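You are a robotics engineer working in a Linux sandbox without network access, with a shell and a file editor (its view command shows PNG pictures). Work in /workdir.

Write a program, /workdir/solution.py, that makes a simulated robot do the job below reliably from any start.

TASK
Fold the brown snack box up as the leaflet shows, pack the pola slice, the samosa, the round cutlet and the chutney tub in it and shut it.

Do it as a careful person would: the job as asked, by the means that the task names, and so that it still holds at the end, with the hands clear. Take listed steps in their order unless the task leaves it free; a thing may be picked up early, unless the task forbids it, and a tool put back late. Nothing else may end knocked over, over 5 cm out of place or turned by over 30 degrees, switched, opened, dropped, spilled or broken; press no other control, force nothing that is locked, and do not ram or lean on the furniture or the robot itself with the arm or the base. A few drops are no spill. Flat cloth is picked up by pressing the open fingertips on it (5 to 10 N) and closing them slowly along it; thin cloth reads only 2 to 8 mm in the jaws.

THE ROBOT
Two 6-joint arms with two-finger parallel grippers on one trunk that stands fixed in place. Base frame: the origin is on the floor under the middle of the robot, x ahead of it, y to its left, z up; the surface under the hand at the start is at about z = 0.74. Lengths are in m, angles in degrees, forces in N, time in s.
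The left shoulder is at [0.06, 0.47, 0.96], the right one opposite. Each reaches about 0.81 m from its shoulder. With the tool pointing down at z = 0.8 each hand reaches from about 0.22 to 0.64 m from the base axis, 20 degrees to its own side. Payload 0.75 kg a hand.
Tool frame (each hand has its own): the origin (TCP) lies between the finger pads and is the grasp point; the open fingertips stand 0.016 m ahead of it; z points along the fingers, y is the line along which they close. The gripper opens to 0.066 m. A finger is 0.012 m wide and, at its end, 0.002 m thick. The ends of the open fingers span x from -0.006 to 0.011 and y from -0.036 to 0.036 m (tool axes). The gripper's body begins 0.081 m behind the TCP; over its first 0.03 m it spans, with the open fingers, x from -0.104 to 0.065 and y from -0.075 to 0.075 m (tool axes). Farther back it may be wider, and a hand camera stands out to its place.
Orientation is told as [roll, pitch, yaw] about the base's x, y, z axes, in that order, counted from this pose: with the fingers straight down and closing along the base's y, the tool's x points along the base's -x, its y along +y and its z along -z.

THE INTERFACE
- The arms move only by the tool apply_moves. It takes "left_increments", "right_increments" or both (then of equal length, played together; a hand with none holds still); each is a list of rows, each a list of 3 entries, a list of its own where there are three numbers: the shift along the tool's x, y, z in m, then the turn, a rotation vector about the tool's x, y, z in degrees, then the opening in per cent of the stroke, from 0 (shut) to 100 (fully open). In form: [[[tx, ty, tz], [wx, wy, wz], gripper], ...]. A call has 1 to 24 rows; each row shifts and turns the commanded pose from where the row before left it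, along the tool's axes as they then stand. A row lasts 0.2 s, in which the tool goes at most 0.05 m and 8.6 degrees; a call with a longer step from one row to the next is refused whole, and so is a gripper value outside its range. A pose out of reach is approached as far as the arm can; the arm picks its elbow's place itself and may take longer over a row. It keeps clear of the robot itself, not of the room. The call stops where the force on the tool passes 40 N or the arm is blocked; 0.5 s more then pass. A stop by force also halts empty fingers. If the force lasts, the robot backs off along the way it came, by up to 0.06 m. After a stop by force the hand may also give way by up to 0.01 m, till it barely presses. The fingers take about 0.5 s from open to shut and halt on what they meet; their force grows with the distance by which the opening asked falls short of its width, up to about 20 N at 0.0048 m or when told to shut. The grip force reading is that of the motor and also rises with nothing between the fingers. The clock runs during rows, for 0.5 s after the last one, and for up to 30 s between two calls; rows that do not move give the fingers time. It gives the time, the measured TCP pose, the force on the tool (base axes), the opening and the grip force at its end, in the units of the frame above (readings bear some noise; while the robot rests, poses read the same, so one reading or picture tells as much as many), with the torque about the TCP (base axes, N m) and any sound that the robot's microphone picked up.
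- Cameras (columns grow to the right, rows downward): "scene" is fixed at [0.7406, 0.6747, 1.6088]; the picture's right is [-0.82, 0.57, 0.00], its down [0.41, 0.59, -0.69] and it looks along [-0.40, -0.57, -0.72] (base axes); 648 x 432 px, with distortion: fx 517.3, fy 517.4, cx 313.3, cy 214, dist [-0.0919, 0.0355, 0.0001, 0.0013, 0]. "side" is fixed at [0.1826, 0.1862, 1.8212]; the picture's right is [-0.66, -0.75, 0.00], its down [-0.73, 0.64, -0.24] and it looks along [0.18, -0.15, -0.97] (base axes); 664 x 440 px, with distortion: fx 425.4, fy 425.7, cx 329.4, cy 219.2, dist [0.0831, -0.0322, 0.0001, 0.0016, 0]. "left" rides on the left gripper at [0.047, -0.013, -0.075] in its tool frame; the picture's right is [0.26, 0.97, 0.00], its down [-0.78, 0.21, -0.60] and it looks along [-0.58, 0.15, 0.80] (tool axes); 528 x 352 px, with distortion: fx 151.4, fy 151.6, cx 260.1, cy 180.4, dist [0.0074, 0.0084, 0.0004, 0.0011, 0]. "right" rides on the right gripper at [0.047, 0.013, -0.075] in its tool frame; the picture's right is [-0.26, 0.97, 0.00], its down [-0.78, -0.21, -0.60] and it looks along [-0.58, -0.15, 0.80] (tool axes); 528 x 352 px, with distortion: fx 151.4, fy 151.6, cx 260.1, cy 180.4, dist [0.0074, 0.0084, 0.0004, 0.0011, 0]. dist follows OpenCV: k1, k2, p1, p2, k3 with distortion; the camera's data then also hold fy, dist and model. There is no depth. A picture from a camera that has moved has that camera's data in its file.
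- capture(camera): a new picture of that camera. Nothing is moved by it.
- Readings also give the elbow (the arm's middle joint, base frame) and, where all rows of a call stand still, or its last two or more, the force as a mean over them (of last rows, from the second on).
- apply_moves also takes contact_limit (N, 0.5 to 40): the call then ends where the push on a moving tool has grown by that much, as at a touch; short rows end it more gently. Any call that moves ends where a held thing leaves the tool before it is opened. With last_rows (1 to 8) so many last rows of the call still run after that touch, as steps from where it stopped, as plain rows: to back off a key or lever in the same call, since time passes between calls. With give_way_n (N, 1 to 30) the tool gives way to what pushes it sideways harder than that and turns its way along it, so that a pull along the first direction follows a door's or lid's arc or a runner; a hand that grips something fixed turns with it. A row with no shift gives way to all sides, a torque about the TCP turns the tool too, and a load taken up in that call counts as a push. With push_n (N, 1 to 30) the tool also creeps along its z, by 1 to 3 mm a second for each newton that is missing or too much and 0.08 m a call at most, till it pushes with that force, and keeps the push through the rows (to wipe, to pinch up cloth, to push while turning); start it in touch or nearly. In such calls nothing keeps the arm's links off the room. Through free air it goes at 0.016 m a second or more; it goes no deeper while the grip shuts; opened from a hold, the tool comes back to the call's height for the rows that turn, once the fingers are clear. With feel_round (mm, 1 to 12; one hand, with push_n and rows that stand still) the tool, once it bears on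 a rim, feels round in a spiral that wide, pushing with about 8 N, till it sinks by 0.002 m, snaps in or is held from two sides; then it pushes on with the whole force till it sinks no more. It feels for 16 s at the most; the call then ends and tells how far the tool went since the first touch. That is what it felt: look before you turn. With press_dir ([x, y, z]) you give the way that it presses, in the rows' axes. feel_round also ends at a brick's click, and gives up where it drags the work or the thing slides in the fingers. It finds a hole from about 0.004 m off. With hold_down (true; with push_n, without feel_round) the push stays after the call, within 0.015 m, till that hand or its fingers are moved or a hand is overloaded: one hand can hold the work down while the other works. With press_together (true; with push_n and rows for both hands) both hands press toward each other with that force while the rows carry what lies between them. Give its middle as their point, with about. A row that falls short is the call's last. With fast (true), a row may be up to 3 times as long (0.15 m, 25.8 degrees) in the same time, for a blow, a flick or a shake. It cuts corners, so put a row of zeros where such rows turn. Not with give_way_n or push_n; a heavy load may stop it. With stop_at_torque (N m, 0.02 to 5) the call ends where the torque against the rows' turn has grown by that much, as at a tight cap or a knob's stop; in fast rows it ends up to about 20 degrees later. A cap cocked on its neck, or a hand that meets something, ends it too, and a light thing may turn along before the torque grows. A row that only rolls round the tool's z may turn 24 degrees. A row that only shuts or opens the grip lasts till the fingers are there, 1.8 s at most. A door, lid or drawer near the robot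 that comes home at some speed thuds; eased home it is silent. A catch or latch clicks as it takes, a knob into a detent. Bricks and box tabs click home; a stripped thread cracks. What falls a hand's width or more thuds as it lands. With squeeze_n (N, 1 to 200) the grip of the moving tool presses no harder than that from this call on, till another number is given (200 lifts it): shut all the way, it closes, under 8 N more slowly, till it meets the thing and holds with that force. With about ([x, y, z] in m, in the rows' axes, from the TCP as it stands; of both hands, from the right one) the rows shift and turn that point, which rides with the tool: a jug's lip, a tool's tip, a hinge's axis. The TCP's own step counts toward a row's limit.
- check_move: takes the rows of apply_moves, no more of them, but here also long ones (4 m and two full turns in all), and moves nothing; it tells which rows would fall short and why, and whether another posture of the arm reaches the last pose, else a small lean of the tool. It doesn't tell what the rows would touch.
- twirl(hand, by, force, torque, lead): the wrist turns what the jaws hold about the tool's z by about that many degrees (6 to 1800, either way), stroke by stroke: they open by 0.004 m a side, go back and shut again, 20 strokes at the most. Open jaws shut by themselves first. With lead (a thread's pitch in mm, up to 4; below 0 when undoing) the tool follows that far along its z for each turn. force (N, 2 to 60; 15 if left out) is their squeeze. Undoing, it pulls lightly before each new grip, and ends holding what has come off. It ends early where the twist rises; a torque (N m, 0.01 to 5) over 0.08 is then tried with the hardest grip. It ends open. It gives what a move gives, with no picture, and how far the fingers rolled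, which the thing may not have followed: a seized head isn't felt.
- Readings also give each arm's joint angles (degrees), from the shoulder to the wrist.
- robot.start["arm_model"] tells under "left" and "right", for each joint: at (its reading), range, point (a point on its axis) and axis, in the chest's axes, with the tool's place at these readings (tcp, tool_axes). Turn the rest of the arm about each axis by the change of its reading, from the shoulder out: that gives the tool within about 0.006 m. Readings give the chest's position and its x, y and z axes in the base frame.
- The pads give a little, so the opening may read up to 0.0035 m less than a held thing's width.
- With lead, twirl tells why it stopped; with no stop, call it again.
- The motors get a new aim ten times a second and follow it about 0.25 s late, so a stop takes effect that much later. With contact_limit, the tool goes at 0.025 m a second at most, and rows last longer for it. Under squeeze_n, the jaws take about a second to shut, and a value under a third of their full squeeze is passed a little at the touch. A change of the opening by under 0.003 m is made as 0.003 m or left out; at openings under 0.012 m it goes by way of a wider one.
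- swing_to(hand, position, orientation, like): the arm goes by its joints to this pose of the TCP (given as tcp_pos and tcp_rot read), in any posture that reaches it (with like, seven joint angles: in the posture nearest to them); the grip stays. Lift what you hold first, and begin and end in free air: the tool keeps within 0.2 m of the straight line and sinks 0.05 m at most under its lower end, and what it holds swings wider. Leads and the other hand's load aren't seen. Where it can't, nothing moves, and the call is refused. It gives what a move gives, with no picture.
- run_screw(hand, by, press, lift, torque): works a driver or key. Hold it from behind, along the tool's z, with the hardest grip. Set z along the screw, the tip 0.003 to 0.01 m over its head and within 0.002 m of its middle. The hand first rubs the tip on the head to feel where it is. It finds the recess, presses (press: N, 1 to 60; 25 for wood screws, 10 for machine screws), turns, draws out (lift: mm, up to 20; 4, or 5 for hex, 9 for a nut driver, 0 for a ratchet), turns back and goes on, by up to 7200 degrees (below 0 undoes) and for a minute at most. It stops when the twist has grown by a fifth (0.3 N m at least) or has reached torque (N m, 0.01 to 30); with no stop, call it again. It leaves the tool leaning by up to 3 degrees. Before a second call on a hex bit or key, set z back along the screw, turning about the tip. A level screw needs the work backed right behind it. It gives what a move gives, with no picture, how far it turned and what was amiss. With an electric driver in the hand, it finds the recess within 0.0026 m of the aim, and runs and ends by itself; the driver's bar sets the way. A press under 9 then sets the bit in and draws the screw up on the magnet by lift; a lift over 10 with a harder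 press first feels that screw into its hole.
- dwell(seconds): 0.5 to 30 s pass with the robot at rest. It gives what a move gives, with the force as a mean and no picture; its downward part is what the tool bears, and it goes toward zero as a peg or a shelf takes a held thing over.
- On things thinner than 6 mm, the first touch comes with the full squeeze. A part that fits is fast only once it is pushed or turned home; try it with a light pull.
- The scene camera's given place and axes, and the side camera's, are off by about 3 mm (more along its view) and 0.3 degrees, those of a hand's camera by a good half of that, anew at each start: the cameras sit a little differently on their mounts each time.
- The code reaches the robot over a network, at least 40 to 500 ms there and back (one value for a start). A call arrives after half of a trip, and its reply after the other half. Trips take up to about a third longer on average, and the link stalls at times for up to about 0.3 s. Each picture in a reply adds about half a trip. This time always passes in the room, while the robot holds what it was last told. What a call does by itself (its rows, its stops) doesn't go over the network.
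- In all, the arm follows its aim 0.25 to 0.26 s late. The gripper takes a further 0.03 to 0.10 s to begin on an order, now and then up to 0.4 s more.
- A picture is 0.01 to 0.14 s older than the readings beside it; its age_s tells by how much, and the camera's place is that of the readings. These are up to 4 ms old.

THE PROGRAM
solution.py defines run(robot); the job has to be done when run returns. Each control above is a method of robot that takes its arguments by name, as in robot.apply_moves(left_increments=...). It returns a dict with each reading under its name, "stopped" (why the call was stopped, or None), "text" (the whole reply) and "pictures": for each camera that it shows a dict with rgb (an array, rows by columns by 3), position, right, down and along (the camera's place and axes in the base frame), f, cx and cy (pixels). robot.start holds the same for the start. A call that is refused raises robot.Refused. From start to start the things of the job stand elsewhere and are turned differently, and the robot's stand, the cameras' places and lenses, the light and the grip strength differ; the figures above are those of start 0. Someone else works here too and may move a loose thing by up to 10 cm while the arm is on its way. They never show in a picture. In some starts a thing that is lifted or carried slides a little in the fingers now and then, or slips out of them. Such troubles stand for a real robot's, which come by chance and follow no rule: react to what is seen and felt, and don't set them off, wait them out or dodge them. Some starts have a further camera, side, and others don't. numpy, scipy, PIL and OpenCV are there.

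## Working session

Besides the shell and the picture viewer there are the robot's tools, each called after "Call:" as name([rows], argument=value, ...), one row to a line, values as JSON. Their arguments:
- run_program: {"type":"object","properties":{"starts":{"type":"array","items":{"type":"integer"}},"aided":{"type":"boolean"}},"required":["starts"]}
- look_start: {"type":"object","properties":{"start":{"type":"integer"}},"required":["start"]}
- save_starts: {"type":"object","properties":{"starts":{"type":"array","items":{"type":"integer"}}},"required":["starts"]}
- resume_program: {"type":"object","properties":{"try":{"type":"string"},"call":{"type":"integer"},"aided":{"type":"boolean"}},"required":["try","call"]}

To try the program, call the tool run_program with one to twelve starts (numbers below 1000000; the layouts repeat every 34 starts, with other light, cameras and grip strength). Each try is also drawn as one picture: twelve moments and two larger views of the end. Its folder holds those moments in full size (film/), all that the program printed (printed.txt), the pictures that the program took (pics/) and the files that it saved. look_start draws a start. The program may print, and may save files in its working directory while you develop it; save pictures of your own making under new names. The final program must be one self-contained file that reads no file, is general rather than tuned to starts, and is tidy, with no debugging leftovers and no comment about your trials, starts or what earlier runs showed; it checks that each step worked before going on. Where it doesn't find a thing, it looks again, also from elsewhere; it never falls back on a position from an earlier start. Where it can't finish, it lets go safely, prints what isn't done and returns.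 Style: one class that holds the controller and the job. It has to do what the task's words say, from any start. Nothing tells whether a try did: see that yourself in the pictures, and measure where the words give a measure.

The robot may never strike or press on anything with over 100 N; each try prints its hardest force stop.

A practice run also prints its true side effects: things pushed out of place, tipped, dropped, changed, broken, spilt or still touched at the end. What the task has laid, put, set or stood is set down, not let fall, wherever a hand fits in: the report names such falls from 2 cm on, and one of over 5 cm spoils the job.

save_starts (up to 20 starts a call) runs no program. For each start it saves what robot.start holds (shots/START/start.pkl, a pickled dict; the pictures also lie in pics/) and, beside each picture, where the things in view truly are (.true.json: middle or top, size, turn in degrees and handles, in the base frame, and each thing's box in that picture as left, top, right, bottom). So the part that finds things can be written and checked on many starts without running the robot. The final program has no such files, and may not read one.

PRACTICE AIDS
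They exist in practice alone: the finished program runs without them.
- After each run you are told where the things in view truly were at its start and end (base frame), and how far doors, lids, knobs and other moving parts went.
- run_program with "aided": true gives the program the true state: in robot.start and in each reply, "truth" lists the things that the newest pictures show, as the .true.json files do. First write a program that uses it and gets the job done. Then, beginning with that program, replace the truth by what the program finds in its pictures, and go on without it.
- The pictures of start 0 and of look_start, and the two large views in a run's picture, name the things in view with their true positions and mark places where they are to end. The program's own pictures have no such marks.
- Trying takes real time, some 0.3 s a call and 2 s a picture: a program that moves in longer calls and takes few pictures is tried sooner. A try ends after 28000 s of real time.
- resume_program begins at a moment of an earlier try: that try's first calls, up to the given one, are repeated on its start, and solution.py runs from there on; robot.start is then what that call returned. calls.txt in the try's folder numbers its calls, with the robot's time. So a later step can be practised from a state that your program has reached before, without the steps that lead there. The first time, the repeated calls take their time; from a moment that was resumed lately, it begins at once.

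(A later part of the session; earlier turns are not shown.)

```bash
cd /workdir && for r in 128_start28 127_start19 128_start6 128_start24; do echo "# $r"; sed -n '/== locking/,/== folding the flaps/p' runs/$r/out.txt | grep -E "pinch|seat|bear|off|~~|TROUBLE" | cut -c1-95 | head -12; done; r=runs/128_start30; ls $r/fit0[67]*.jpg | tail -22 | head -12 | tr '\n' ' '
```

```text
# 128_start28
409 pinch r 3,-92,39 e 0,5,3 F -2,-3,2 o 23.2 front=88 top=78 inner=81 ns=88 nfe=89 ffe=89
410 pinch r 4,-96,39 e 1,1,4 F 1,1,8 o 9.4 front=90 top=68 inner=112 fs=88
411 pinch r 4,-98,40 e 1,-1,4 F 4,5,4 o 8.3 top=60 inner=119
412 seat r 4,-96,39 e 1,1,3 F -5,-8,6 o 9.2 top=74 inner=106
413 bear 6 r 4,-96,39 e 1,1,3 F -1,-2,10 o 9.4 
414 bear 13 r 4,-96,38 e 1,1,3 F 3,2,17 o 9.4 
416 off r 4,-98,93 e 1,-1,-2 F 0,0,-2 o 66.0 
429 bear 6 r -1,-93,68 e -1,1,0 F 4,5,10 o 65.8 front=90 top=76 inner=103 T=382,93,1
430 bear 13 r -2,-94,68 e -2,1,0 F 1,0,12 o 65.5 back=-1 tilt=1
   ~~ 431 ['heard: click, click']
431 bear 20 r -2,-94,67 e -2,1,-1 F 0,1,20 o 65.5 top=81 inner=98 tilt=0
# 127_start19
420 pinch r 2,-94,38 e -1,3,2 F -5,-6,1 o 22.7 front=88 top=81 inner=79 nfe=90 ffe=90
421 pinch r 3,-98,38 e 0,-1,3 F -4,-7,8 o 9.5 front=90 top=69 inner=111 T=371,82,1
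422 pinch r 4,-100,38 e 1,-3,3 F 2,3,4 o 8.1 top=61 inner=119
423 seat r 3,-98,38 e 0,-1,2 F -6,-11,6 o 9.2 top=74 inner=106
424 bear 6 r 3,-98,37 e 0,-1,2 F -3,-6,10 o 9.5 
425 bear 13 r 3,-98,37 e 0,-1,2 F -5,-10,17 o 9.5 
427 off r 5,-97,93 e 2,0,-3 F 0,1,-2 o 65.5 inner=105
441 bear 6 r 2,-94,68 e 2,1,0 F 1,1,7 o 65.2 front=90 top=78 inner=101
442 bear 13 r 2,-94,68 e 2,1,0 F 2,1,13 o 65.2 top=79 inner=100
   ~~ 443 ['heard: click, click']
443 bear 20 r 2,-94,68 e 2,0,0 F 2,2,19 o 65.2 top=81 inner=98
# 128_start6
413 pinch r -1,-89,38 e -4,8,2 F -2,0,-1 o 23.5 top=92 inner=68 ns=89 fs=89
414 pinch r 0,-92,39 e -3,4,4 F -4,-5,5 o 9.5 front=90 top=69 inner=111 ffe=90
415 pinch r 0,-94,40 e -3,3,4 F 2,5,3 o 8.2 top=61 inner=118
416 seat r 0,-93,39 e -3,4,3 F -5,-6,7 o 9.2 top=76 inner=105
417 bear 6 r 0,-93,39 e -3,4,3 F -4,-6,10 o 9.2 
418 bear 13 r 0,-93,39 e -3,4,3 F -2,-2,17 o 9.2 
420 off r 2,-97,92 e -1,0,-3 F 1,0,-2 o 66.0 front=90 inner=104
   ~~ 433 ['heard: click, click']
433 bear 6 r 0,-94,68 e 0,1,0 F 1,0,10 o 66.0 top=81 inner=98
# 128_start24
408 pinch r 2,-89,38 e -1,7,3 F -2,-2,1 o 24.3 inner=54
409 pinch r 2,-91,39 e -1,6,4 F -2,-2,3 o 19.8 top=94 inner=64
410 pinch r 2,-97,41 e -1,0,5 F 1,-1,5 o 10.8 front=89 top=71 inner=103 ns=88 fs=88
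411 seat r 2,-94,39 e -1,2,4 F -7,-7,9 o 12.0 front=91 top=69 inner=105 nfe=91 ffe=91
412 bear 6 r 2,-95,39 e -1,1,4 F -6,-9,12 o 9.6 top=70 inner=110 nfe=90 ffe=90
413 bear 12 r 2,-95,39 e -1,2,4 F 0,1,17 o 9.6 
415 off r 3,-98,92 e 0,-1,-4 F 0,1,-3 o 65.7 front=90 top=76 inner=103
   ~~ 425 ['heard: click, click']
425 bear 6 r 0,-93,66 e 0,1,-2 F 5,4,10 o 65.4 top=81 inner=98 T=379,81,1
runs/128_start30/fit0646_1.jpg runs/128_start30/fit0646_2.jpg runs/128_start30/fit0648_0.jpg runs/128_start30/fit0652_0.jpg runs/128_start30/fit0655_0.jpg runs/128_start30/fit0660_0.jpg runs/128_start30/fit0668_0.jpg runs/128_start30/fit0668_1.jpg runs/128_start30/fit0671_0.jpg runs/128_start30/fit0675_0.jpg runs/128_start30/fit0698_0.jpg runs/128_start30/fit0714_0.jpg 
```

```bash
cd /workdir && wc -l src/*.py && cat src/e_fold.py
```

```text
   237 src/a_geom.py
   376 src/b_vision.py
   113 src/c_arm.py
   455 src/d_control.py
   389 src/e_fold.py
   171 src/f_lid.py
   164 src/g_pack.py
   123 src/h_job.py
  2028 total
    # ------------------------------------------------------------ folding flaps that lie on the table

    def bearing(self, hand):
        """How hard the tool reads to press down."""
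        return self.reading[hand + '_wrist_force'][2]

    def flap_way(self, name):
        """The place along a crease, the style and the most tilt with which the left hand can rock its flap, or None."""
        back = -np.sign(PANELS[name]['axis'][1]) * (-1 if 'side' in name else 0)
        for most in (42, 37, 32):
            for along in dict.fromkeys((0.0, 0.035 * back, 0.07 * back)):
                crease = crease_frame(self.box, name, along)
                style = crease.hinge[0] > self.table_edge - 0.003 and self.style('left', lambda flip, lean: [
                    tip_at(in_plane(crease, out, up), jaws_across(crease, tilt, flip, lean))
                    for out, up, tilt in ((crease.length - 0.029, 0.06, -3), (crease.length - 0.029, 0, -3),
                                          (0.012, 0.015, most), (-0.003, 0, most))],
                    (0, 10, -10) if along != 0.07 * back else (0, 10, -10, 20, -20, 30, -30))
                if style:
                    return along, style, most
        return None

    def fold_flap(self, name, goal, least, stage):
        """Rock a flap up and curl it over to the goal, until it stays at the least angle."""
        for count in range(12):
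            standing = stage == 'blank' and self.box[name] >= 60
            stage = 'sides' if standing else stage
            if count == 0 or standing or self.box['p'][0] < self.table_edge + 0.035:
                self.place_box(stage)
            if self.flap_way(name) is None:
                self.place_box(stage, True)
            way = self.flap_way(name)
            if way is None:
                raise Failure(f'the {name} is out of reach')
            crease = crease_frame(self.box, name, way[0])
            out = max(crease.length * np.cos(np.radians(crease.angle)) - 0.029, -0.012)
            self.approach('left', tip_at(in_plane(crease, out, 0.066), jaws_across(crease, 0, *way[1])))
            angle = self.box[name]
            if angle < least:
                self.may_be(name, max(angle - 6, 0), 72 if angle < 29 else 105)
                if angle < 29:
                    self.rock(name, *way, goal, (0, 0.4, -0.3)[count % 3])
                elif self.curl(name, way[0], goal):
                    goal = min(goal + 4, 170)
                self.look('left', *self.fixed)
            if self.box[name] >= least:
                return
        raise Failure(f'the {name} does not stay up')

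    def unhook(self, crease, flip, pose):
        """Open the jaws about the fingertip that stands on the card, as pose(tilt, opening, force) has it, and lift off."""
        hand = 'left'
        for _ in range(3):
            with contextlib.suppress(Failure):
                if self.arms[hand].adrift:
                    self.sync(hand)
                across, width = flip * self.aimed(hand)[1][:, 1], min(self.reading[hand + '_opening'] + 0.002, STROKE)
                tilt = np.degrees(np.arctan2(across @ crease.up, across @ crease.out))
                self.follow(hand, [dict(pose(tilt + t * (min(tilt, 20) - tilt), width + t * (STROKE - width), 12),
                                        opening=width + (t - 0.125) * (STROKE - width)) for t in np.linspace(0, 1, 9)[1:]]
                            + [dict(opening=STROKE)], squeeze_n=200)
                break
        p, _ = self.aimed(hand)
        self.follow(hand, [dict(load=np.zeros(6)), dict(p=p + 0.01 * Z), dict(p=p + 0.055 * Z)], speed=0.08)
        self.trace(hand, 'off')

    def rock(self, name, along, style, most, goal, nudge):
        """With one finger pressing at the crease, shut the other on the flap's edge and rock both inward.

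        A low flap follows by friction, for which the outer finger must reach down to the table and the arm
        pushes inward as well; a higher one slides into the jaws."""
        hand, (flip, lean), crease = 'left', style, crease_frame(self.box, name, along)
        edge = (in_plane(crease, crease.length, -CARD / 2, crease.angle) - crease.hinge) @ crease.out
        press, push, inset, least = (27, 8, 0.004, edge - 0.012) if crease.angle < 12 else (22, 0, 0.002, 0)
        least = max(least, crease.length * np.cos(np.radians(goal)))
        level = nudge - np.degrees(0.0028 / (edge + inset)) if crease.angle < 4 else -3

        def pose(tilt, opening, force, push=0.0, outward=0.008):
            point = in_plane(crease, -inset, CARD / 2)
            return pressing(tip_at(point, jaws_across(crease, tilt, flip, lean), -flip * opening / 2),
                            point + outward * crease.out, -force * Z - push * crease.out)

        start, wide = pose(level, edge + inset, 0), min(STROKE, edge + inset + 0.01)
        self.follow(hand, [dict(start, p=start['p'] + 0.006 * Z, opening=wide)], speed=0.08)
        self.settle(hand)
        with contextlib.suppress(Failure):
            self.follow(hand, [start, dict(pose(level, edge + inset, 7, 0, 0.02), rows=2),
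                               dict(opening=edge + inset, rows=3)], speed=0.03)
            self.trace(hand, f'touch {along} {style} {most} {level:.1f}')
            self.give_in(hand)
            force = 7
            for _ in range(2):
                force = min(press, force + min(11, 30 - self.bearing(hand)))
                self.follow(hand, [dict(load=pose(level, edge, force)['load'], rows=2)])
                self.trace(hand, f'press {force:.0f}')
            self.follow(hand, [dict(opening=least, rows=4 if push else 6),
                               dict(load=pose(level, edge, force, push)['load'], rows=2)], squeeze_n=8 if push else 15)
            self.trace(hand, f'pinch {np.degrees(np.arcsin(flip * self.pose(hand)[1][2, 1])):.1f}')
            width = self.reading[hand + '_opening'] + 0.002
            most = np.clip(goal - max(25, np.degrees(np.arccos(min(1, (width - inset) / crease.length)))), level + 1, most)
            self.follow(hand, [dict(rows=1)] + [pose(tilt, width, force - max(tilt - 15, 0) / 5, push)
                                                for tilt in np.linspace(level, most, 10)[1:]] + [dict(rows=3)], squeeze_n=15)
            self.trace(hand, 'rock')
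        self.unhook(crease, flip, pose)

    def curl(self, name, along, goal):
        """With one finger standing well inside a raised flap, lift and push it over with the other.

        Returns whether the jaws could get as far as the goal from the flap's present angle."""
        hand, crease = 'left', crease_frame(self.box, name, along)

        def pose(flip, lean, tilt, opening, force=0.0, grip=0.0, push=0.0):
            stand = pressing(tip_at(point, jaws_across(crease, tilt, flip, lean), -flip * opening / 2), point, -force * Z)
            outer = point + opening * turn(crease.axis, tilt) @ crease.out
            shove = pressing(stand, outer, -push * (Z + 0.3 * crease.out))['load'] - pressing(stand, point, -push * Z)['load']
            return dict(stand, load=stand['load'] + shove, opening=opening - grip)

        for most in (33, 28, 23, 18):
            inset, way = curl_plan(crease.length, crease.angle, most, goal)
            point = in_plane(crease, -inset, CARD / 2)
            style = self.style(hand, lambda *style: [pose(*style, way[0, 1], STROKE), pose(*style, *way[len(way) // 2, 1:]),
                                                     pose(*style, *way[-1, 1:])])
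            if style:
                break
        else:
            raise Failure(f'the {name} is out of reach')
        start = pose(*style, way[0, 1], STROKE)
        self.travel(hand, start['p'] + 0.006 * Z, start['R'], STROKE, 0.08)
        self.settle(hand)
        reached = False
        with contextlib.suppress(Failure):
            self.follow(hand, [start, dict(pose(*style, way[0, 1], STROKE, 16), rows=3)], speed=0.03)
            force = 23 + np.clip(19 - self.bearing(hand), -10, 8)
            self.trace(hand, f'anchor {inset * 1000:.0f} {style} {most} {force:.0f}')
            self.follow(hand, [dict(pose(*style, way[0, 1], STROKE, force), rows=2)])
            for part in np.array_split(way, min(5, len(way))):
                stops = [pose(*style, tilt, width, force, np.interp(fold, [50, 90], [0.004, 0.0025]),
                              np.interp(fold, [115, 150], [0, 12])) for fold, tilt, width in part]
                self.keep_on(hand, stops[-1], stops[:-1], 0.15, rate=25,
                             squeeze_n=11 if part[-1, 0] < 75 else 16 if part[-1, 0] < 130 else 200)
                force = min(32, force + 0.7 * ((20 if part[-1, 0] < 105 else 22) - self.bearing(hand)))
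                self.trace(hand, f'curl {I(part[-1] * [1, 1, 1000])} {force:.0f}')
            self.follow(hand, [dict(rows=14)])
            self.trace(hand, 'dwell')
            reached = way[-1, 0] > goal - 1
            self.follow(hand, [dict(load=pose(*style, *way[-1, 1:], 7)['load'], rows=2)])
        self.unhook(crease, style[0], functools.partial(pose, *style))
        return reached

    # ------------------------------------------------------------ ears and front wall

    def turn_ear(self, name, goal):
        """Take an ear by its faces and turn it about its upright crease to this angle and back."""
        hand, side = 'left', PANELS[name]['parent']

        def grip(fold, flip, lean, depth=0.0, force=0.0):
            crease = crease_frame(dict(self.box, **{side: 87}) if self.box[name] < 45 else self.box, name)
            down = -crease.axis * np.sign(crease.axis[2])
            across = turn(crease.axis, fold) @ crease.up
            along = turn(across, lean) @ down
            R = np.array([np.cross(flip * across, along), flip * across, along]).T
            return pressing(tip_at(in_plane(crease, 0.045, 0, fold) + depth * down, R), crease.hinge, force * down)

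        style = self.style(hand, lambda *style: [grip(fold, *style) for fold in np.linspace(self.box[name], goal, 5)],
                           (0, 6, -6, 12, -12))
        if style is None:
            raise Failure(f'the {name} is out of reach')
        self.may_be(name, self.box[name] - 45, self.box[name] + 9)
        self.approach(hand, grip(self.box[name], *style, -0.045), 0.04)
        angle = self.box[name]
        self.may_be(name, angle - 6, 111)
        self.follow(hand, [grip(angle, *style, -0.035), grip(angle, *style), dict(opening=0, rows=4)], speed=0.08,
                    squeeze_n=200)
        self.trace(hand, f'grip {style}')
        if self.reading[hand + '_opening'] > 0.001:
            self.may_be(name, 45, 111)
            self.follow(hand, [grip(fold, *style, 0, 4) for fold in np.linspace(angle, goal, 2 + int((goal - angle) / 8))]
                        + [dict(rows=15)], rate=45)
            self.trace(hand, f'ear {goal:.0f}')
            self.follow(hand, [grip(fold, *style, 0, 4) for fold in np.linspace(goal, goal * 0.6, 7)[1:]], rate=45)
        self.let_go(hand, 0.03, 0.05)
        self.follow(hand, [dict(opening=STROKE, rows=3)])
        self.look(hand)

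    def hold_down(self, hand, y, force):
        """Press on the base with both fingers, leaning away from the other hand, and stay there."""
        def pose(flip, lean, up=0.0):
            return tip_at(self.at(0, y, CARD + up), jaws_across(crease_frame(self.box, 'near side'), 0, flip, lean))

        style = next(style for style in ((1, 32), (1, -32), (-1, 32), (-1, -32))
                     if pose(*style)['R'][2, 0] > 0 and (pose(*style)['R'][1, 2] < 0) == (hand == 'left'))
        self.approach(hand, pose(*style, 0.07), 0.04)
        self.follow(hand, [pose(*style, 0.01)], speed=0.1)
        self.follow(hand, [pose(*style), dict(pressing(pose(*style), self.at(0, y, CARD), -force * Z), rows=3)], speed=0.04)
        self.trace(hand, 'hold')

    def lift_off(self, hand):
        """Take a hand that presses on something back along its fingers."""
        p, R = self.aimed(hand)
        if self.arms[hand].load.any():
            self.follow(hand, [dict(load=np.zeros(6), rows=2), dict(p=p - 0.03 * R[:, 2]), dict(p=p - 0.09 * R[:, 2])],
                        speed=0.1)

    def lift_front(self):
        """Lift the front wall by the edge of its flange with one fingertip."""
        def stroke(wall, flip, lean, force=0.0, off=0.0, up=0.0):
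            crease, inner = crease_frame(self.box, 'front'), self.box['inner'] + 4.5 * force
            R, t = panel_frames(dict(self.box, front=wall, top=2.5 * force, inner=inner))['inner']
            down = -turn(crease.axis, max(70, wall + 2.5 * force + inner)) @ crease.out
            point = (t + R @ [0, -0.2025, -CARD / 2] + np.interp(wall, [30, 72], [reach, 0.022]) * down
                     + off * crease.out + up * Z)
            return dict(pressing(tip_at(point, jaws_across(crease, -20, flip, lean), flip * STROKE / 2), point,
                                 force * turn(crease.axis, 30) @ R[:, 2]), opening=STROKE)

        def way(*style):
            wall = self.box['front']
            return ([stroke(wall, *style, 0, 0.012, up) for up in (0.07, 0.02, 0)]
                    + [stroke(wall, *style), dict(stroke(wall, *style, 1.5), rows=3)]
                    + [stroke(angle, *style, 3.5) for angle in np.linspace(wall, 88, 10)[1:]])

        hand = 'right'
        reach = np.clip(0.0465 * np.sin(np.radians(self.box['front'] + self.box['inner'])) - 0.002, 0.006, 0.014)
        style = self.style(hand, way)
        if style is None:
            raise Failure('the front wall is out of reach')
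        self.approach(hand, way(*style)[0])
        stops = way(*style)
        self.may_be('front', 0, 60, 2)
        self.follow(hand, stops[1:3], speed=0.08)
        self.settle(hand)
        self.trace(hand, f'under {style} {reach * 1000:.0f}')
        self.follow(hand, stops[3:] + [dict(rows=10)], speed=0.06)
        self.trace(hand, 'lifted')
        self.follow(hand, [stroke(70, *style, 1.5), stroke(50, *style), stroke(50, *style, 0, 0.012),
                           stroke(50, *style, 0, 0.012, 0.04)], speed=0.1)
        self.trace(hand, 'off')
        self.look(hand)

    def crease_top(self, depth=0.005, last=(15, 103)):
        """Clamp the flange together with the narrow top of the front wall, and bend the crease below that."""
        def grip(wall, slope, flip, lean, out=0.0, opening=CARD, effort=0.0):
            crease = crease_frame(self.box, 'front')
            hinge, way = in_plane(crease, 0.048, 0, wall), turn(crease.axis, slope) @ crease.out
            pose = tip_at(hinge + out * way, jaws_across(crease, slope - 90, flip, lean), flip * min(opening - CARD, 0.04) / 2)
            bend = effort * 0.27
            force = (np.clip(0.007 * (wall - start), -0.25, 0.25) - bend) / 0.048 * turn(crease.axis, wall) @ crease.up
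            return dict(pose, load=pressing(pose, hinge, force)['load'] + np.r_[0, 0, 0, bend * crease.axis], opening=opening)

        hand, start = 'right', self.box['front']
        slope = start + self.box['inner']
        style = self.style(hand, lambda *style: [grip(start, slope, *style, 0.065), grip(start, slope, *style),
                                                 grip(*last, *style)])
        if style is None:
            raise Failure('the front wall is out of reach')
        self.approach(hand, grip(start, slope, *style, 0.065, STROKE))
        self.unsure['front'] = [dict(front=wall, top=top) for wall in range(15, 61, 3) for top in range(0, 67, 6)]
        self.follow(hand, [grip(start, slope, *style, -depth, STROKE)], speed=0.08)
        self.settle(hand)
        self.trace(hand, f'around {style}')
        self.follow(hand, [grip(start, slope, *style, -depth, opening) for opening in np.linspace(0.043, CARD, 7)]
                    + [dict(opening=0, rows=3)], squeeze_n=200)
        self.trace(hand, 'clamp')
        for part in np.array_split(np.linspace(0, 1, 13)[1:], 6):
            self.follow(hand, [dict(grip(start + t * t * (last[0] - start), slope + t * (last[1] - slope), *style,
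                                         -depth * (1 - t), CARD, min(1, 5 * t)), opening=0) for t in part], speed=0.05)
            self.trace(hand, f'lower {part[-1]:.2f}')
        self.follow(hand, [dict(rows=12)])
        self.trace(hand, 'dwell')
        self.follow(hand, [dict(grip(40, 100, *style), opening=0)], speed=0.05)
        self.let_go(hand, STROKE, 0.065)
        self.trace(hand, 'off')
        self.look(hand)

    def roll_front(self):
        """Push the front wall up by its flange and fold that in over the ears.

        A first stroke close to the wall bends the crease below the narrow top, a second one that of the flange."""
        def on_flange(wall, top, inner, lever):
            R, t = panel_frames(dict(self.box, front=wall, top=top, inner=inner))['inner']
            return t + R @ [0, -0.156 - lever, -CARD / 2], R[:, 2]

        def raised(share, flip, lean, off=0.0, up=0.0):
            """The inner fingertip on the flange, this far on the way to the upright wall."""
            crease, wall = crease_frame(self.box, 'front'), self.box['front']
            point, normal = on_flange(wall + share * (89 - wall), 45 + 13 * share, free() - 45 + 6 * share, 0.019)
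            point, tool = point - off * normal + up * Z, jaws_across(crease, np.interp(share, [0.3, 0.7], [-26, -34]), flip, lean)
            return dict(pressing(tip_at(point, tool, -flip * 0.027), point, 5 * share * turn(crease.axis, -20) @ normal),
                        opening=0.054)

        def rolled(total, lever, force, flip, lean):
            """The inner fingertip on the flange, folded this far from the upright wall, and the outer one propping that."""
            crease, top = crease_frame(self.box, 'front'), np.interp(total, [80, 125], [60, 92])
            inner, normal = on_flange(89, top, total - top, lever)
            span = in_plane(crease, min(0.038, (inner - crease.hinge)[2]), -CARD / 2, 89) - inner
            tilt = max(-34, np.degrees(np.arctan2(span[2], span @ crease.out)))
            opening = np.linalg.norm(span) + np.interp(total, [122, 130], [0.003, 0])
            pose = tip_at(inner, jaws_across(crease, tilt, flip, lean), -flip * opening / 2)
            prop = max(2.5, (0.24 - np.cross(inner - crease.hinge, force * normal) @ crease.axis) / 0.038)
            load = (pressing(pose, inner, force * normal)['load']
                    + pressing(pose, in_plane(crease, 0, 0.038), -prop * crease.out)['load'])
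            return dict(pose, load=load, opening=opening - 0.0025)

        def free():
            return self.box['top'] + self.box['inner']

        def way(*style):
            first = np.linspace(min(free() + 28, 125), np.clip(free() + 62, 122, 146), 4)
            second = np.linspace(np.clip(free() + 30, 90, 125), 146, 7)
            return ([raised(0, *style, 0.01, up) for up in (0.03, 0)]
                    + [raised(share, *style) for share in np.linspace(0, 0.8, 6)]
                    + [rolled(min(free() + 16, 120), 0.021, 3, *style)] + [rolled(total, 0.023, 8, *style) for total in first]
                    + [rolled(second[0], lever, 3, *style) for lever in (0.025, 0.036)]
                    + [rolled(total, 0.037, np.interp(total, [135, 155], [6, 0]), *style) for total in second[1:]])

        hand = 'right'
        style = self.style(hand, lambda *style: way(*style) + [self.astride_front(8, *style), self.astride_front(0, *style),
                                                               self.astride_front(0, *style, 0.06)])
        if style is None:
            raise Failure('the front wall is out of reach')
        self.approach(hand, way(*style)[0])
        stops = way(*style)
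        self.unsure['front'] = HALF_ROLLED
        self.follow(hand, stops[1:2], speed=0.08)
        self.settle(hand)
        for stop in stops[2:]:
            self.keep_on(hand, stop, squeeze_n=200)
            self.trace(hand, f'roll {stop["opening"] * 1000:.0f}')
            if (self.pose(hand)[0] - stop['p']) @ crease_frame(self.box, 'front').out > 0.011:
                break
        else:
            self.seat_tabs(style)
        self.follow(hand, [dict(opening=max(0.03, self.reading[hand + '_opening'] + 0.008), rows=3),
                           self.astride_front(0, *style), dict(self.astride_front(0, *style, 0.02), opening=STROKE),
                           self.astride_front(0, *style, 0.06)], speed=0.08)
        self.trace(hand, 'off')
        if self.clicks:
            self.box, self.unsure = dict(self.box, **LOCKED), {}
        self.look(hand)

    def astride_front(self, tilt, flip, lean, up=0.0):
        """The jaws on both sides of the rolled front wall, tilted inward."""
        crease = crease_frame(self.box, 'front')
        R = jaws_across(crease, tilt, flip, lean)
        return dict(tip_at(in_plane(crease, -0.0045, 0.033 + up) + 0.015 * R[:, 2], R), load=np.zeros(6))

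    def seat_tabs(self, style):
        """Pinch the rolled wall shut. Tilting the jaws outward eases its tabs over the base, and back drags them down."""
        hand, load = 'right', np.zeros(6)
        for _ in range(5):
            for stop in (dict(self.astride_front(8, *style), opening=0.024, rows=3), dict(opening=0, rows=3),
                         dict(self.astride_front(-3, *style), rows=6)):
                self.keep_on(hand, dict(stop, load=load), squeeze_n=200)
                self.trace(hand, 'pinch')
            too_high = self.pose(hand)[0][2] - self.aimed(hand)[0][2]
            load = load - np.r_[np.clip(700 * too_high, 0, 4) * Z, 0, 0, 0]
            if self.reading[hand + '_opening'] < 0.0125:
                break
        if 0.006 < self.reading[hand + '_opening'] < 0.0125:
            self.unsure['front'] = HALF_ROLLED + ROLLED
            self.keep_on(hand, dict(self.astride_front(8, *style), load=load, rows=6))
            self.trace(hand, 'seat')
            self.bear_down(hand, 18, 0.004)

    def bear_down(self, hand, most, sink, **options):
        """Press down ever harder till both tabs have clicked, the tool sinks by so much or it bears this force."""
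        height, force = self.pose(hand)[0][2], 6.0
        for _ in range(9):
            if self.clicks > 1 or self.bearing(hand) > most - 2 or self.pose(hand)[0][2] < height - sink:
                break
            self.keep_on(hand, dict(load=np.r_[-force * Z, 0, 0, 0], rows=3), **options)
            self.trace(hand, f'bear {force:.0f}')
            force += min(7, most - self.bearing(hand))
        self.keep_on(hand, dict(load=np.zeros(6), rows=2))

    def press_front(self):
        """Press on the top of the rolled front wall till its tabs click."""
        def above(height, flip, lean):
            return tip_at(in_plane(crease_frame(self.box, 'front'), -0.004, height),
                          jaws_across(crease_frame(self.box, 'near side'), 0, flip, lean))

        hand = 'right'
        style = self.style(hand, lambda *style: [above(0.085, *style), above(0.045, *style)], (0, 6, -6))
        if style is None:
            raise Failure('the front wall is out of reach')
        self.approach(hand, above(0.085, *style))
        self.follow(hand, [above(0.057, *style)], speed=0.06)
        self.settle(hand)
        self.follow(hand, [above(0.0505, *style)], speed=0.03)
        self.bear_down(hand, 31, 0.007)
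        self.follow(hand, [above(0.085, *style)], speed=0.08)
```

```bash
cd /workdir && cat src/g_pack.py && cat src/h_job.py && grep -n "FOODS" -A22 src/b_vision.py | head -60
```

```text
    # ------------------------------------------------------------ packing

    def spot_food(self, name, views, low, high, step=0.002):
        """The clearest sight of a food between two corners, on whatever it lies, or None."""
        view, seen = max(((view, match_food(view, FOODS[name], low, high, BOARD, step)) for view in views),
                         key=lambda pair: pair[1].score)
        if seen.score < 0.55:
            return None
        around = np.c_[seen.p[:2] + _ring(0.04), np.full(24, BOARD)]
        pixels = project(view, around)[0][None]
        white = (sample(view['warm'], pixels, 1.0) < 0.3) & (sample(view['light'], pixels) > 4.4)
        inside = abs(self.in_box(seen.p[:2])).max() < 0.095
        if inside or white.mean() < 0.15:
            seen = match_food(view, FOODS[name], seen.p - 0.015, seen.p + 0.015, TABLE + CARD * inside, step)
        seen.inside = inside
        return seen

    def find_food(self, name, hint=None):
        """Find a food with the fixed cameras or by looking over the table, and then from close by."""
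        hand, low, high = 'right', (0.2, -0.55), (0.78, 0.3)
        for point in (hint, None, (0.35, -0.2), (0.55, -0.2), self.box['p'], (0.4, -0.4), (0.6, -0.35), (0.3, -0.05)):
            if point is not None:
                self.view_from(hand, np.r_[point[:2], TABLE], 0.1 if point is hint else 0.17)
            if point is hint:
                seen = hint is not None and self.spot_food(name, [self.view(hand)], hint - 0.05, hint + 0.05)
            else:
                views = [self.view(camera) for camera in (hand, *self.fixed)[point is None:]]
                seen = self.spot_food(name, views, low, high)
                if seen:
                    self.view_from(hand, seen.p, 0.1)
                    seen = self.spot_food(name, [self.view(hand)], seen.p - 0.05, seen.p + 0.05)
            if seen:
                return seen
        raise Failure(f'the {name} is not to be seen')

    def in_box(self, points):
        """Points of the table's plane in the box's frame."""
        return (points - self.box['p'][:2]) @ self.box['R'][:2, :2]

    def plan_carry(self, name, seen):
        """The easiest grip on a food with which it can also be set down in a free part of the box."""
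        arm, food = self.arms['right'], FOODS[name]
        card = card_points(self.box)
        packed = [self.box['p'][:2] + outline @ self.box['R'][:2, :2].T for outline in self.packed.values()]
        around = np.concatenate([card[card[:, 2] > TABLE + 0.012]] + [np.c_[outline, np.full(len(outline), TABLE + z)]
                                                                      for outline in packed for z in (0.01, 0.025)])
        spots = [spot for spot in (self.at(x, y, CARD) for x, y in SPOTS)
                 if all(gap(outline, [spot]) > 0.025 for outline in packed)]
        options = sorted(((lean, tilt) for lean in (0, 12, -12, 22, -22, 30, -30, 37, -37, 43, -43)
                          for tilt in (0, 8, -8, 15, -15, 22, -22)), key=lambda way: abs(way[0]) + 4 * abs(way[1]))

        def grip(p, yaw, way, middle, lean, tilt):
            R = turn(Z, yaw + way - 90) @ turn(X, tilt) @ turn(Y, lean) @ DOWN
            point = p + turn(Z, yaw) @ middle + (0.011 + 0.012 * np.sin(np.radians(abs(tilt)))) * Z
            return dict(p=point - R @ [0.003, 0, 0.009], R=R)

        def effort(pose, opening, rise):
            """How awkward it is to go down to a pose, or None where that is out of reach or touches something."""
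            if np.linalg.norm(pose['p'] - 0.19 * pose['R'][:, 2] - arm.points[1]) > 0.68:
                return None
            if any(hand_gap(pose, opening, around - up * Z) < 0.005 for up in (0, 0.015, 0.03)):
                return None
            joints = track(arm, [pose, dict(pose, p=pose['p'] + rise * Z)], 14)
            return None if joints is None else abs(np.degrees(joints[0, 5])) / 6 - min(np.degrees(joints[0, 2]), 60)

        @functools.cache
        def picks(lean, tilt):
            found = [(cost, way + flip, middle, width) for way, middle, width in food.grips for flip in (0, 180)
                     if (cost := effort(grip(seen.p, seen.yaw, way + flip, middle, lean, tilt), width + 0.014, 0.04)) is not None]
            return sorted(found, key=lambda pick: pick[0])[:2]

        for spot in spots:
            for lean, tilt in options:
                for _, way, middle, width in picks(lean, tilt):
                    places = []
                    for yaw in range(0, 360, 15):
                        local = food_outline(name, np.zeros(3), yaw - yaw_of(self.box['R']))
                        p = spot - self.box['R'] @ np.r_[(local.max(0) + local.min(0)) / 2, 0]
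                        outline, pose = food_outline(name, p, yaw), grip(p, yaw, way, middle, lean, tilt / 2)
                        if (abs(self.in_box(outline)).max() < 0.083 and all(gap(other, outline) > 0.005 for other in packed)
                                and (cost := effort(pose, width + 0.012, 0.06)) is not None):
                            places.append((cost, yaw, pose))
                    if places:
                        return (grip(seen.p, seen.yaw, way, middle, lean, tilt),
                                min(places, key=lambda place: place[:2])[2], width)
        raise Failure(f'the {name} cannot be reached')

    def set_down(self, pose):
        """Lower a held food until it rests, let it go and draw the fingers out."""
        hand = 'right'
        self.follow(hand, [dict(pose, p=pose['p'] + 0.05 * Z)], speed=0.08)
        self.settle(hand)
        self.follow(hand, [dict(p=pose['p'] + 0.015 * Z)], speed=0.08)
        self.follow(hand, [dict(p=pose['p'] - 0.0015 * Z), dict(rows=2)], speed=0.03)
        self.trace(hand, 'set')
        self.follow(hand, [dict(opening=max(self.reading[hand + '_opening'], 0.03) + 0.011, rows=5)], squeeze_n=200)
        self.arms[hand].laden = False
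        p, R = self.aimed(hand)
        self.follow(hand, [dict(p=p - 0.03 * R[:, 2]), dict(p=p - 0.03 * R[:, 2] + 0.045 * Z)], speed=0.07)

    def carry(self, name, seen):
        """Take a food gently to its place in the box and set it down; returns that place."""
        hand, period = 'right', FOODS[name].period
        pick, place, width = self.plan_carry(name, seen)
        self.travel(hand, pick['p'] + 0.04 * Z, pick['R'], STROKE)
        self.settle(hand)
        again = self.spot_food(name, [self.view(hand)], seen.p - 0.012, seen.p + 0.012, 0.001)
        self.trace(hand, f'again {again and (again.p - seen.p, again.yaw - seen.yaw, again.score)}')
        if not again or abs((again.yaw - seen.yaw + period / 2) % period - period / 2) > 15:
            raise Failure(f'the {name} has moved')
        pick['p'] = pick['p'] + again.p - seen.p
        self.follow(hand, [dict(p=pick['p'] + 0.026 * Z, opening=min(STROKE, width + (0.014 if seen.inside else 0.024)))],
                    speed=0.06)
        self.settle(hand)
        self.follow(hand, [pick], speed=0.05)
        short = self.pose(hand)[0][2] - pick['p'][2]
        if short > 0.011:
            raise Failure(f'the fingers do not get down beside the {name}')
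        if short > 0.0015:
            self.settle(hand, 0.002, 2)
        self.follow(hand, [dict(opening=0, rows=9)], squeeze_n=4)
        self.trace(hand, 'grip')

        def check_grip():
            if self.reading[hand + '_opening'] < 0.55 * width:
                raise Failure(f'the {name} is not in the fingers')

        check_grip()
        self.arms[hand].laden, planned = True, self.box
        try:
            self.follow(hand, [dict(p=pick['p'] + 0.012 * Z), dict(rows=3)], speed=0.04)
            check_grip()
            self.travel(hand, place['p'] + 0.06 * Z, place['R'], None, place['p'][2] + 0.085 - TABLE, True)
            check_grip()
            self.look(hand)
            swivel = self.box['R'] @ planned['R'].T
            place = dict(p=self.box['p'] + swivel @ (place['p'] - planned['p']), R=swivel @ place['R'])
            if (self.box['p'][0] < self.table_edge + 0.04
                    or track(self.arms[hand], [dict(place, p=place['p'] + 0.05 * Z), place], 10) is None):
                raise Failure('the box has moved')
        except Failure:
            self.follow(hand, [dict(opening=0, rows=3)], squeeze_n=4)
            self.fallen = self.reading[hand + '_opening'] < 0.55 * width
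            if not self.fallen:
                self.travel(hand, pick['p'] + 0.05 * Z, pick['R'], None, 0.11, True)
                self.set_down(pick)
            raise
        self.set_down(place)
        return place['p']

    def pack(self, name):
        """Bring a food into the box, and see that it lies there."""
        self.place_box('packing')
        seen = self.find_food(name)
        self.trace('right', f'seen {name} {seen.score:.2f} {seen.p} {seen.yaw}')
        if self.fallen or abs(self.in_box(food_outline(name, seen.p, seen.yaw))).max() > 0.088:
            self.fallen = False
            seen = self.find_food(name, self.carry(name, seen))
            self.trace('right', f'seen {name} {seen.score:.2f} {seen.p} {seen.yaw}')
        outline = self.in_box(food_outline(name, seen.p, seen.yaw))
        if abs(outline).max() > 0.094:
            raise Failure(f'the {name} is not in the box')
        self.packed[name] = outline

    # ------------------------------------------------------------ the steps

    def raise_sides(self):
        for name, stage in (('far side', 'blank'), ('near side', 'sides')):
            if self.box[name] < 85:
                self.fold_flap(name, 156, 85, stage)

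    def turn_ears(self):
        for name, goal, least in (('far front ear', 154, 78), ('near front ear', 154, 78),
                                  ('far back ear', 163, 83), ('near back ear', 163, 83)):
            if self.box[name] < least:
                self.place_box('sides')
                self.turn_ear(name, goal)
            if self.box[name] < least:
                raise Failure(f'the {name} does not stay in')

    def crease_flange(self):
        self.fold_flap('inner', 55, 12, 'sides')

    def hold_at(self, stage):
        """Have the box at the place for a stage, held down by the left hand."""
        self.place_box(stage)
        if not self.arms['left'].load.any():
            self.hold_down('left', 0.04, 25)

    def raise_front(self):
        if self.box['front'] < 25 and self.box['top'] < 25:
            self.hold_at('lifting')
            self.lift_front()
            if self.box['front'] < 25:
                raise Failure('the front wall does not stay up')
        if self.box['top'] < 35:
            self.hold_at('front')
            self.crease_top()
        if self.box['top'] < 35:
            raise Failure('the top of the front wall is not creased')

    def lock_front(self):
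        if self.box['front'] < 84:
            self.hold_at('front')
            self.roll_front()
        self.lift_off('left')
        if self.box['front'] >= 84 and self.clicks < 2:
            self.press_front()
        if not self.clicks:
            self.unsure['front'] = HALF_ROLLED + ROLLED
            raise Failure('the tabs of the front wall have not clicked')
        self.box.update(LOCKED)

    def fold_lid_flaps(self):
        for name, goal, least in (('near wing', 160, 88), ('far wing', 160, 88), ('tuck', 98, 47)):
            if self.box[name] < least:
                self.fold_flap(name, goal, least, 'lid')

    def raise_back(self):
        if self.box['back'] < 20:
            self.fold_lid_flaps()
            self.place_box('lid')
            self.hold_down('right', -0.01, 18)
            self.raise_lid()
        if self.box['back'] < 20:
            self.may_be('near wing', 0, 105)
            raise Failure('the back wall does not stay up')

    def shut_lid(self):
        if self.box['back'] + self.box['lid'] < 170:
            self.push_lid()
            self.tuck_in()
        else:
            self.press_lid()
        self.recover()
        if self.box['back'] + self.box['lid'] < 175:
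            raise Failure('the lid does not stay shut')

    def recover(self):
        """Clear the hands and see how things stand: first from afar, so that a hand can go over the box safely."""
        self.withdraw()
        if self.room is not None:
            unsure = self.unsure
            with contextlib.suppress(Failure):
                self.look(*self.fixed)
            self.unsure = unsure
            hand, y = ('right', -0.07) if self.box['back'] > 20 else ('left', 0)
            self.view_from(hand, self.at(0, y, 0), 0.17)
            self.look(hand, *self.fixed)

    def steps(self):
        return ([('finding the blank', self.survey), ('raising the sides', self.raise_sides),
                 ('turning the ears in', self.turn_ears), ('creasing the flange', self.crease_flange),
                 ('raising the front wall', self.raise_front), ('locking the front wall', self.lock_front),
                 ('folding the flaps of the lid', self.fold_lid_flaps), ('raising the back wall', self.raise_back)]
                + [(f'packing the {name}', functools.partial(self.pack, name)) for name in FOODS]
                + [('shutting the lid', self.shut_lid)])

    def attempt(self, step, tries=7):
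        """Do a step, again after each mishap; returns whether it has worked."""
        self.trouble = None
        for _ in range(tries):
            try:
                if self.trouble:
                    self.recover()
                step()
                return True
            except Exception as trouble:
                self.trouble = trouble
                self.trace('left', f'TROUBLE {trouble!r}')
                if not isinstance(trouble, Failure):
                    self.drop_commands()
        return False

    def work(self):
        steps = self.steps()
        while steps and self.attempt(steps[0][1]):
            steps.pop(0)
        self.withdraw()
        if steps:
            print(f'Stopped because {self.trouble}. Not done: {", ".join(what for what, _ in steps)}.')
        else:
            print('The box is folded, packed and shut.')


def run(robot):
    BoxPacker(robot).work()
320:FOODS = {
321-    'pola slice': _food('yellow', 22, 360, np.r_[_ring(1.5, 3, -70, 140, (47, 0)), _ring(78, 5, 162.5, 35, (51, 0))],
322-                        [(way, 4, 0, 34) for way in (90, 98, 82)]),
323-    'samosa': _food('yellow', 19, 120,
324-                    np.concatenate([_ring(6, 5, a - 60, 120, _ring(21.5, 3)[a // 120]) for a in (0, 120, 240)]),
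325-                    [(a, *_ring(5.3, 3)[a // 120], 45) for a in (0, 120, 240)]),
326-    'round cutlet': _food('red', 19, 1, _ring(24.5), [(a, 0, 0, 50) for a in range(0, 180, 15)]),
327-    'chutney tub': _food('green', 23, 1, _ring(23.5), [(a, 0, 0, 47) for a in range(0, 180, 15)]),
328-}
329-BOARD = TABLE + 0.01
330-
331-
332-def food_colour(view, food):
333-    """How much each pixel looks like this food, from 0 to 1."""
334-    red, yellow, _ = against_wood(view)
335-    ramps = dict(yellow=[(yellow - 0.1) / 0.1, (red + 0.3) / 0.06, (view['tan'] - 0.02) / 0.08],
336-                 red=[(red - 0.04) / 0.07, (0.3 - yellow) / 0.08],
337-                 green=[(-0.33 - red) / 0.1, (yellow + 0.08) / 0.1])[food.colour]
338-    return np.prod(np.clip(ramps, 0, 1), 0).astype('f') * (view['hidden'] == 0)
339-
340-
341-def match_food(view, food, low, high, floor, step):
342-    """The best match of a food's outline between two corners: its score, place and turn."""
--
360:        if all(best(rival, around)[0] < score for rival in FOODS.values()
361-               if rival.colour == food.colour and rival is not food):
362-            return SimpleNamespace(score=score, p=np.r_[low + (np.array([column, row]) + half) * step, floor], yaw=yaw)
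363-        cv2.circle(colour, (column + half, row + half), int(0.04 / step), 0, -1)
364-    return SimpleNamespace(score=0.0, p=np.r_[low, floor], yaw=0)
365-
366-
367-def food_outline(name, p, yaw):
368:    return p[:2] + FOODS[name].outline @ turn(Z, yaw)[:2, :2].T
369-
370-
371-def gap(outline, points):
372-    """The least distance of points from an outline, negative inside it."""
373-    return min((-cv2.pointPolygonTest(outline.astype('f') * 1000, tuple(point[:2] * 1000), True) / 1000
374-                for point in points), default=1.0)
375-
376-
```

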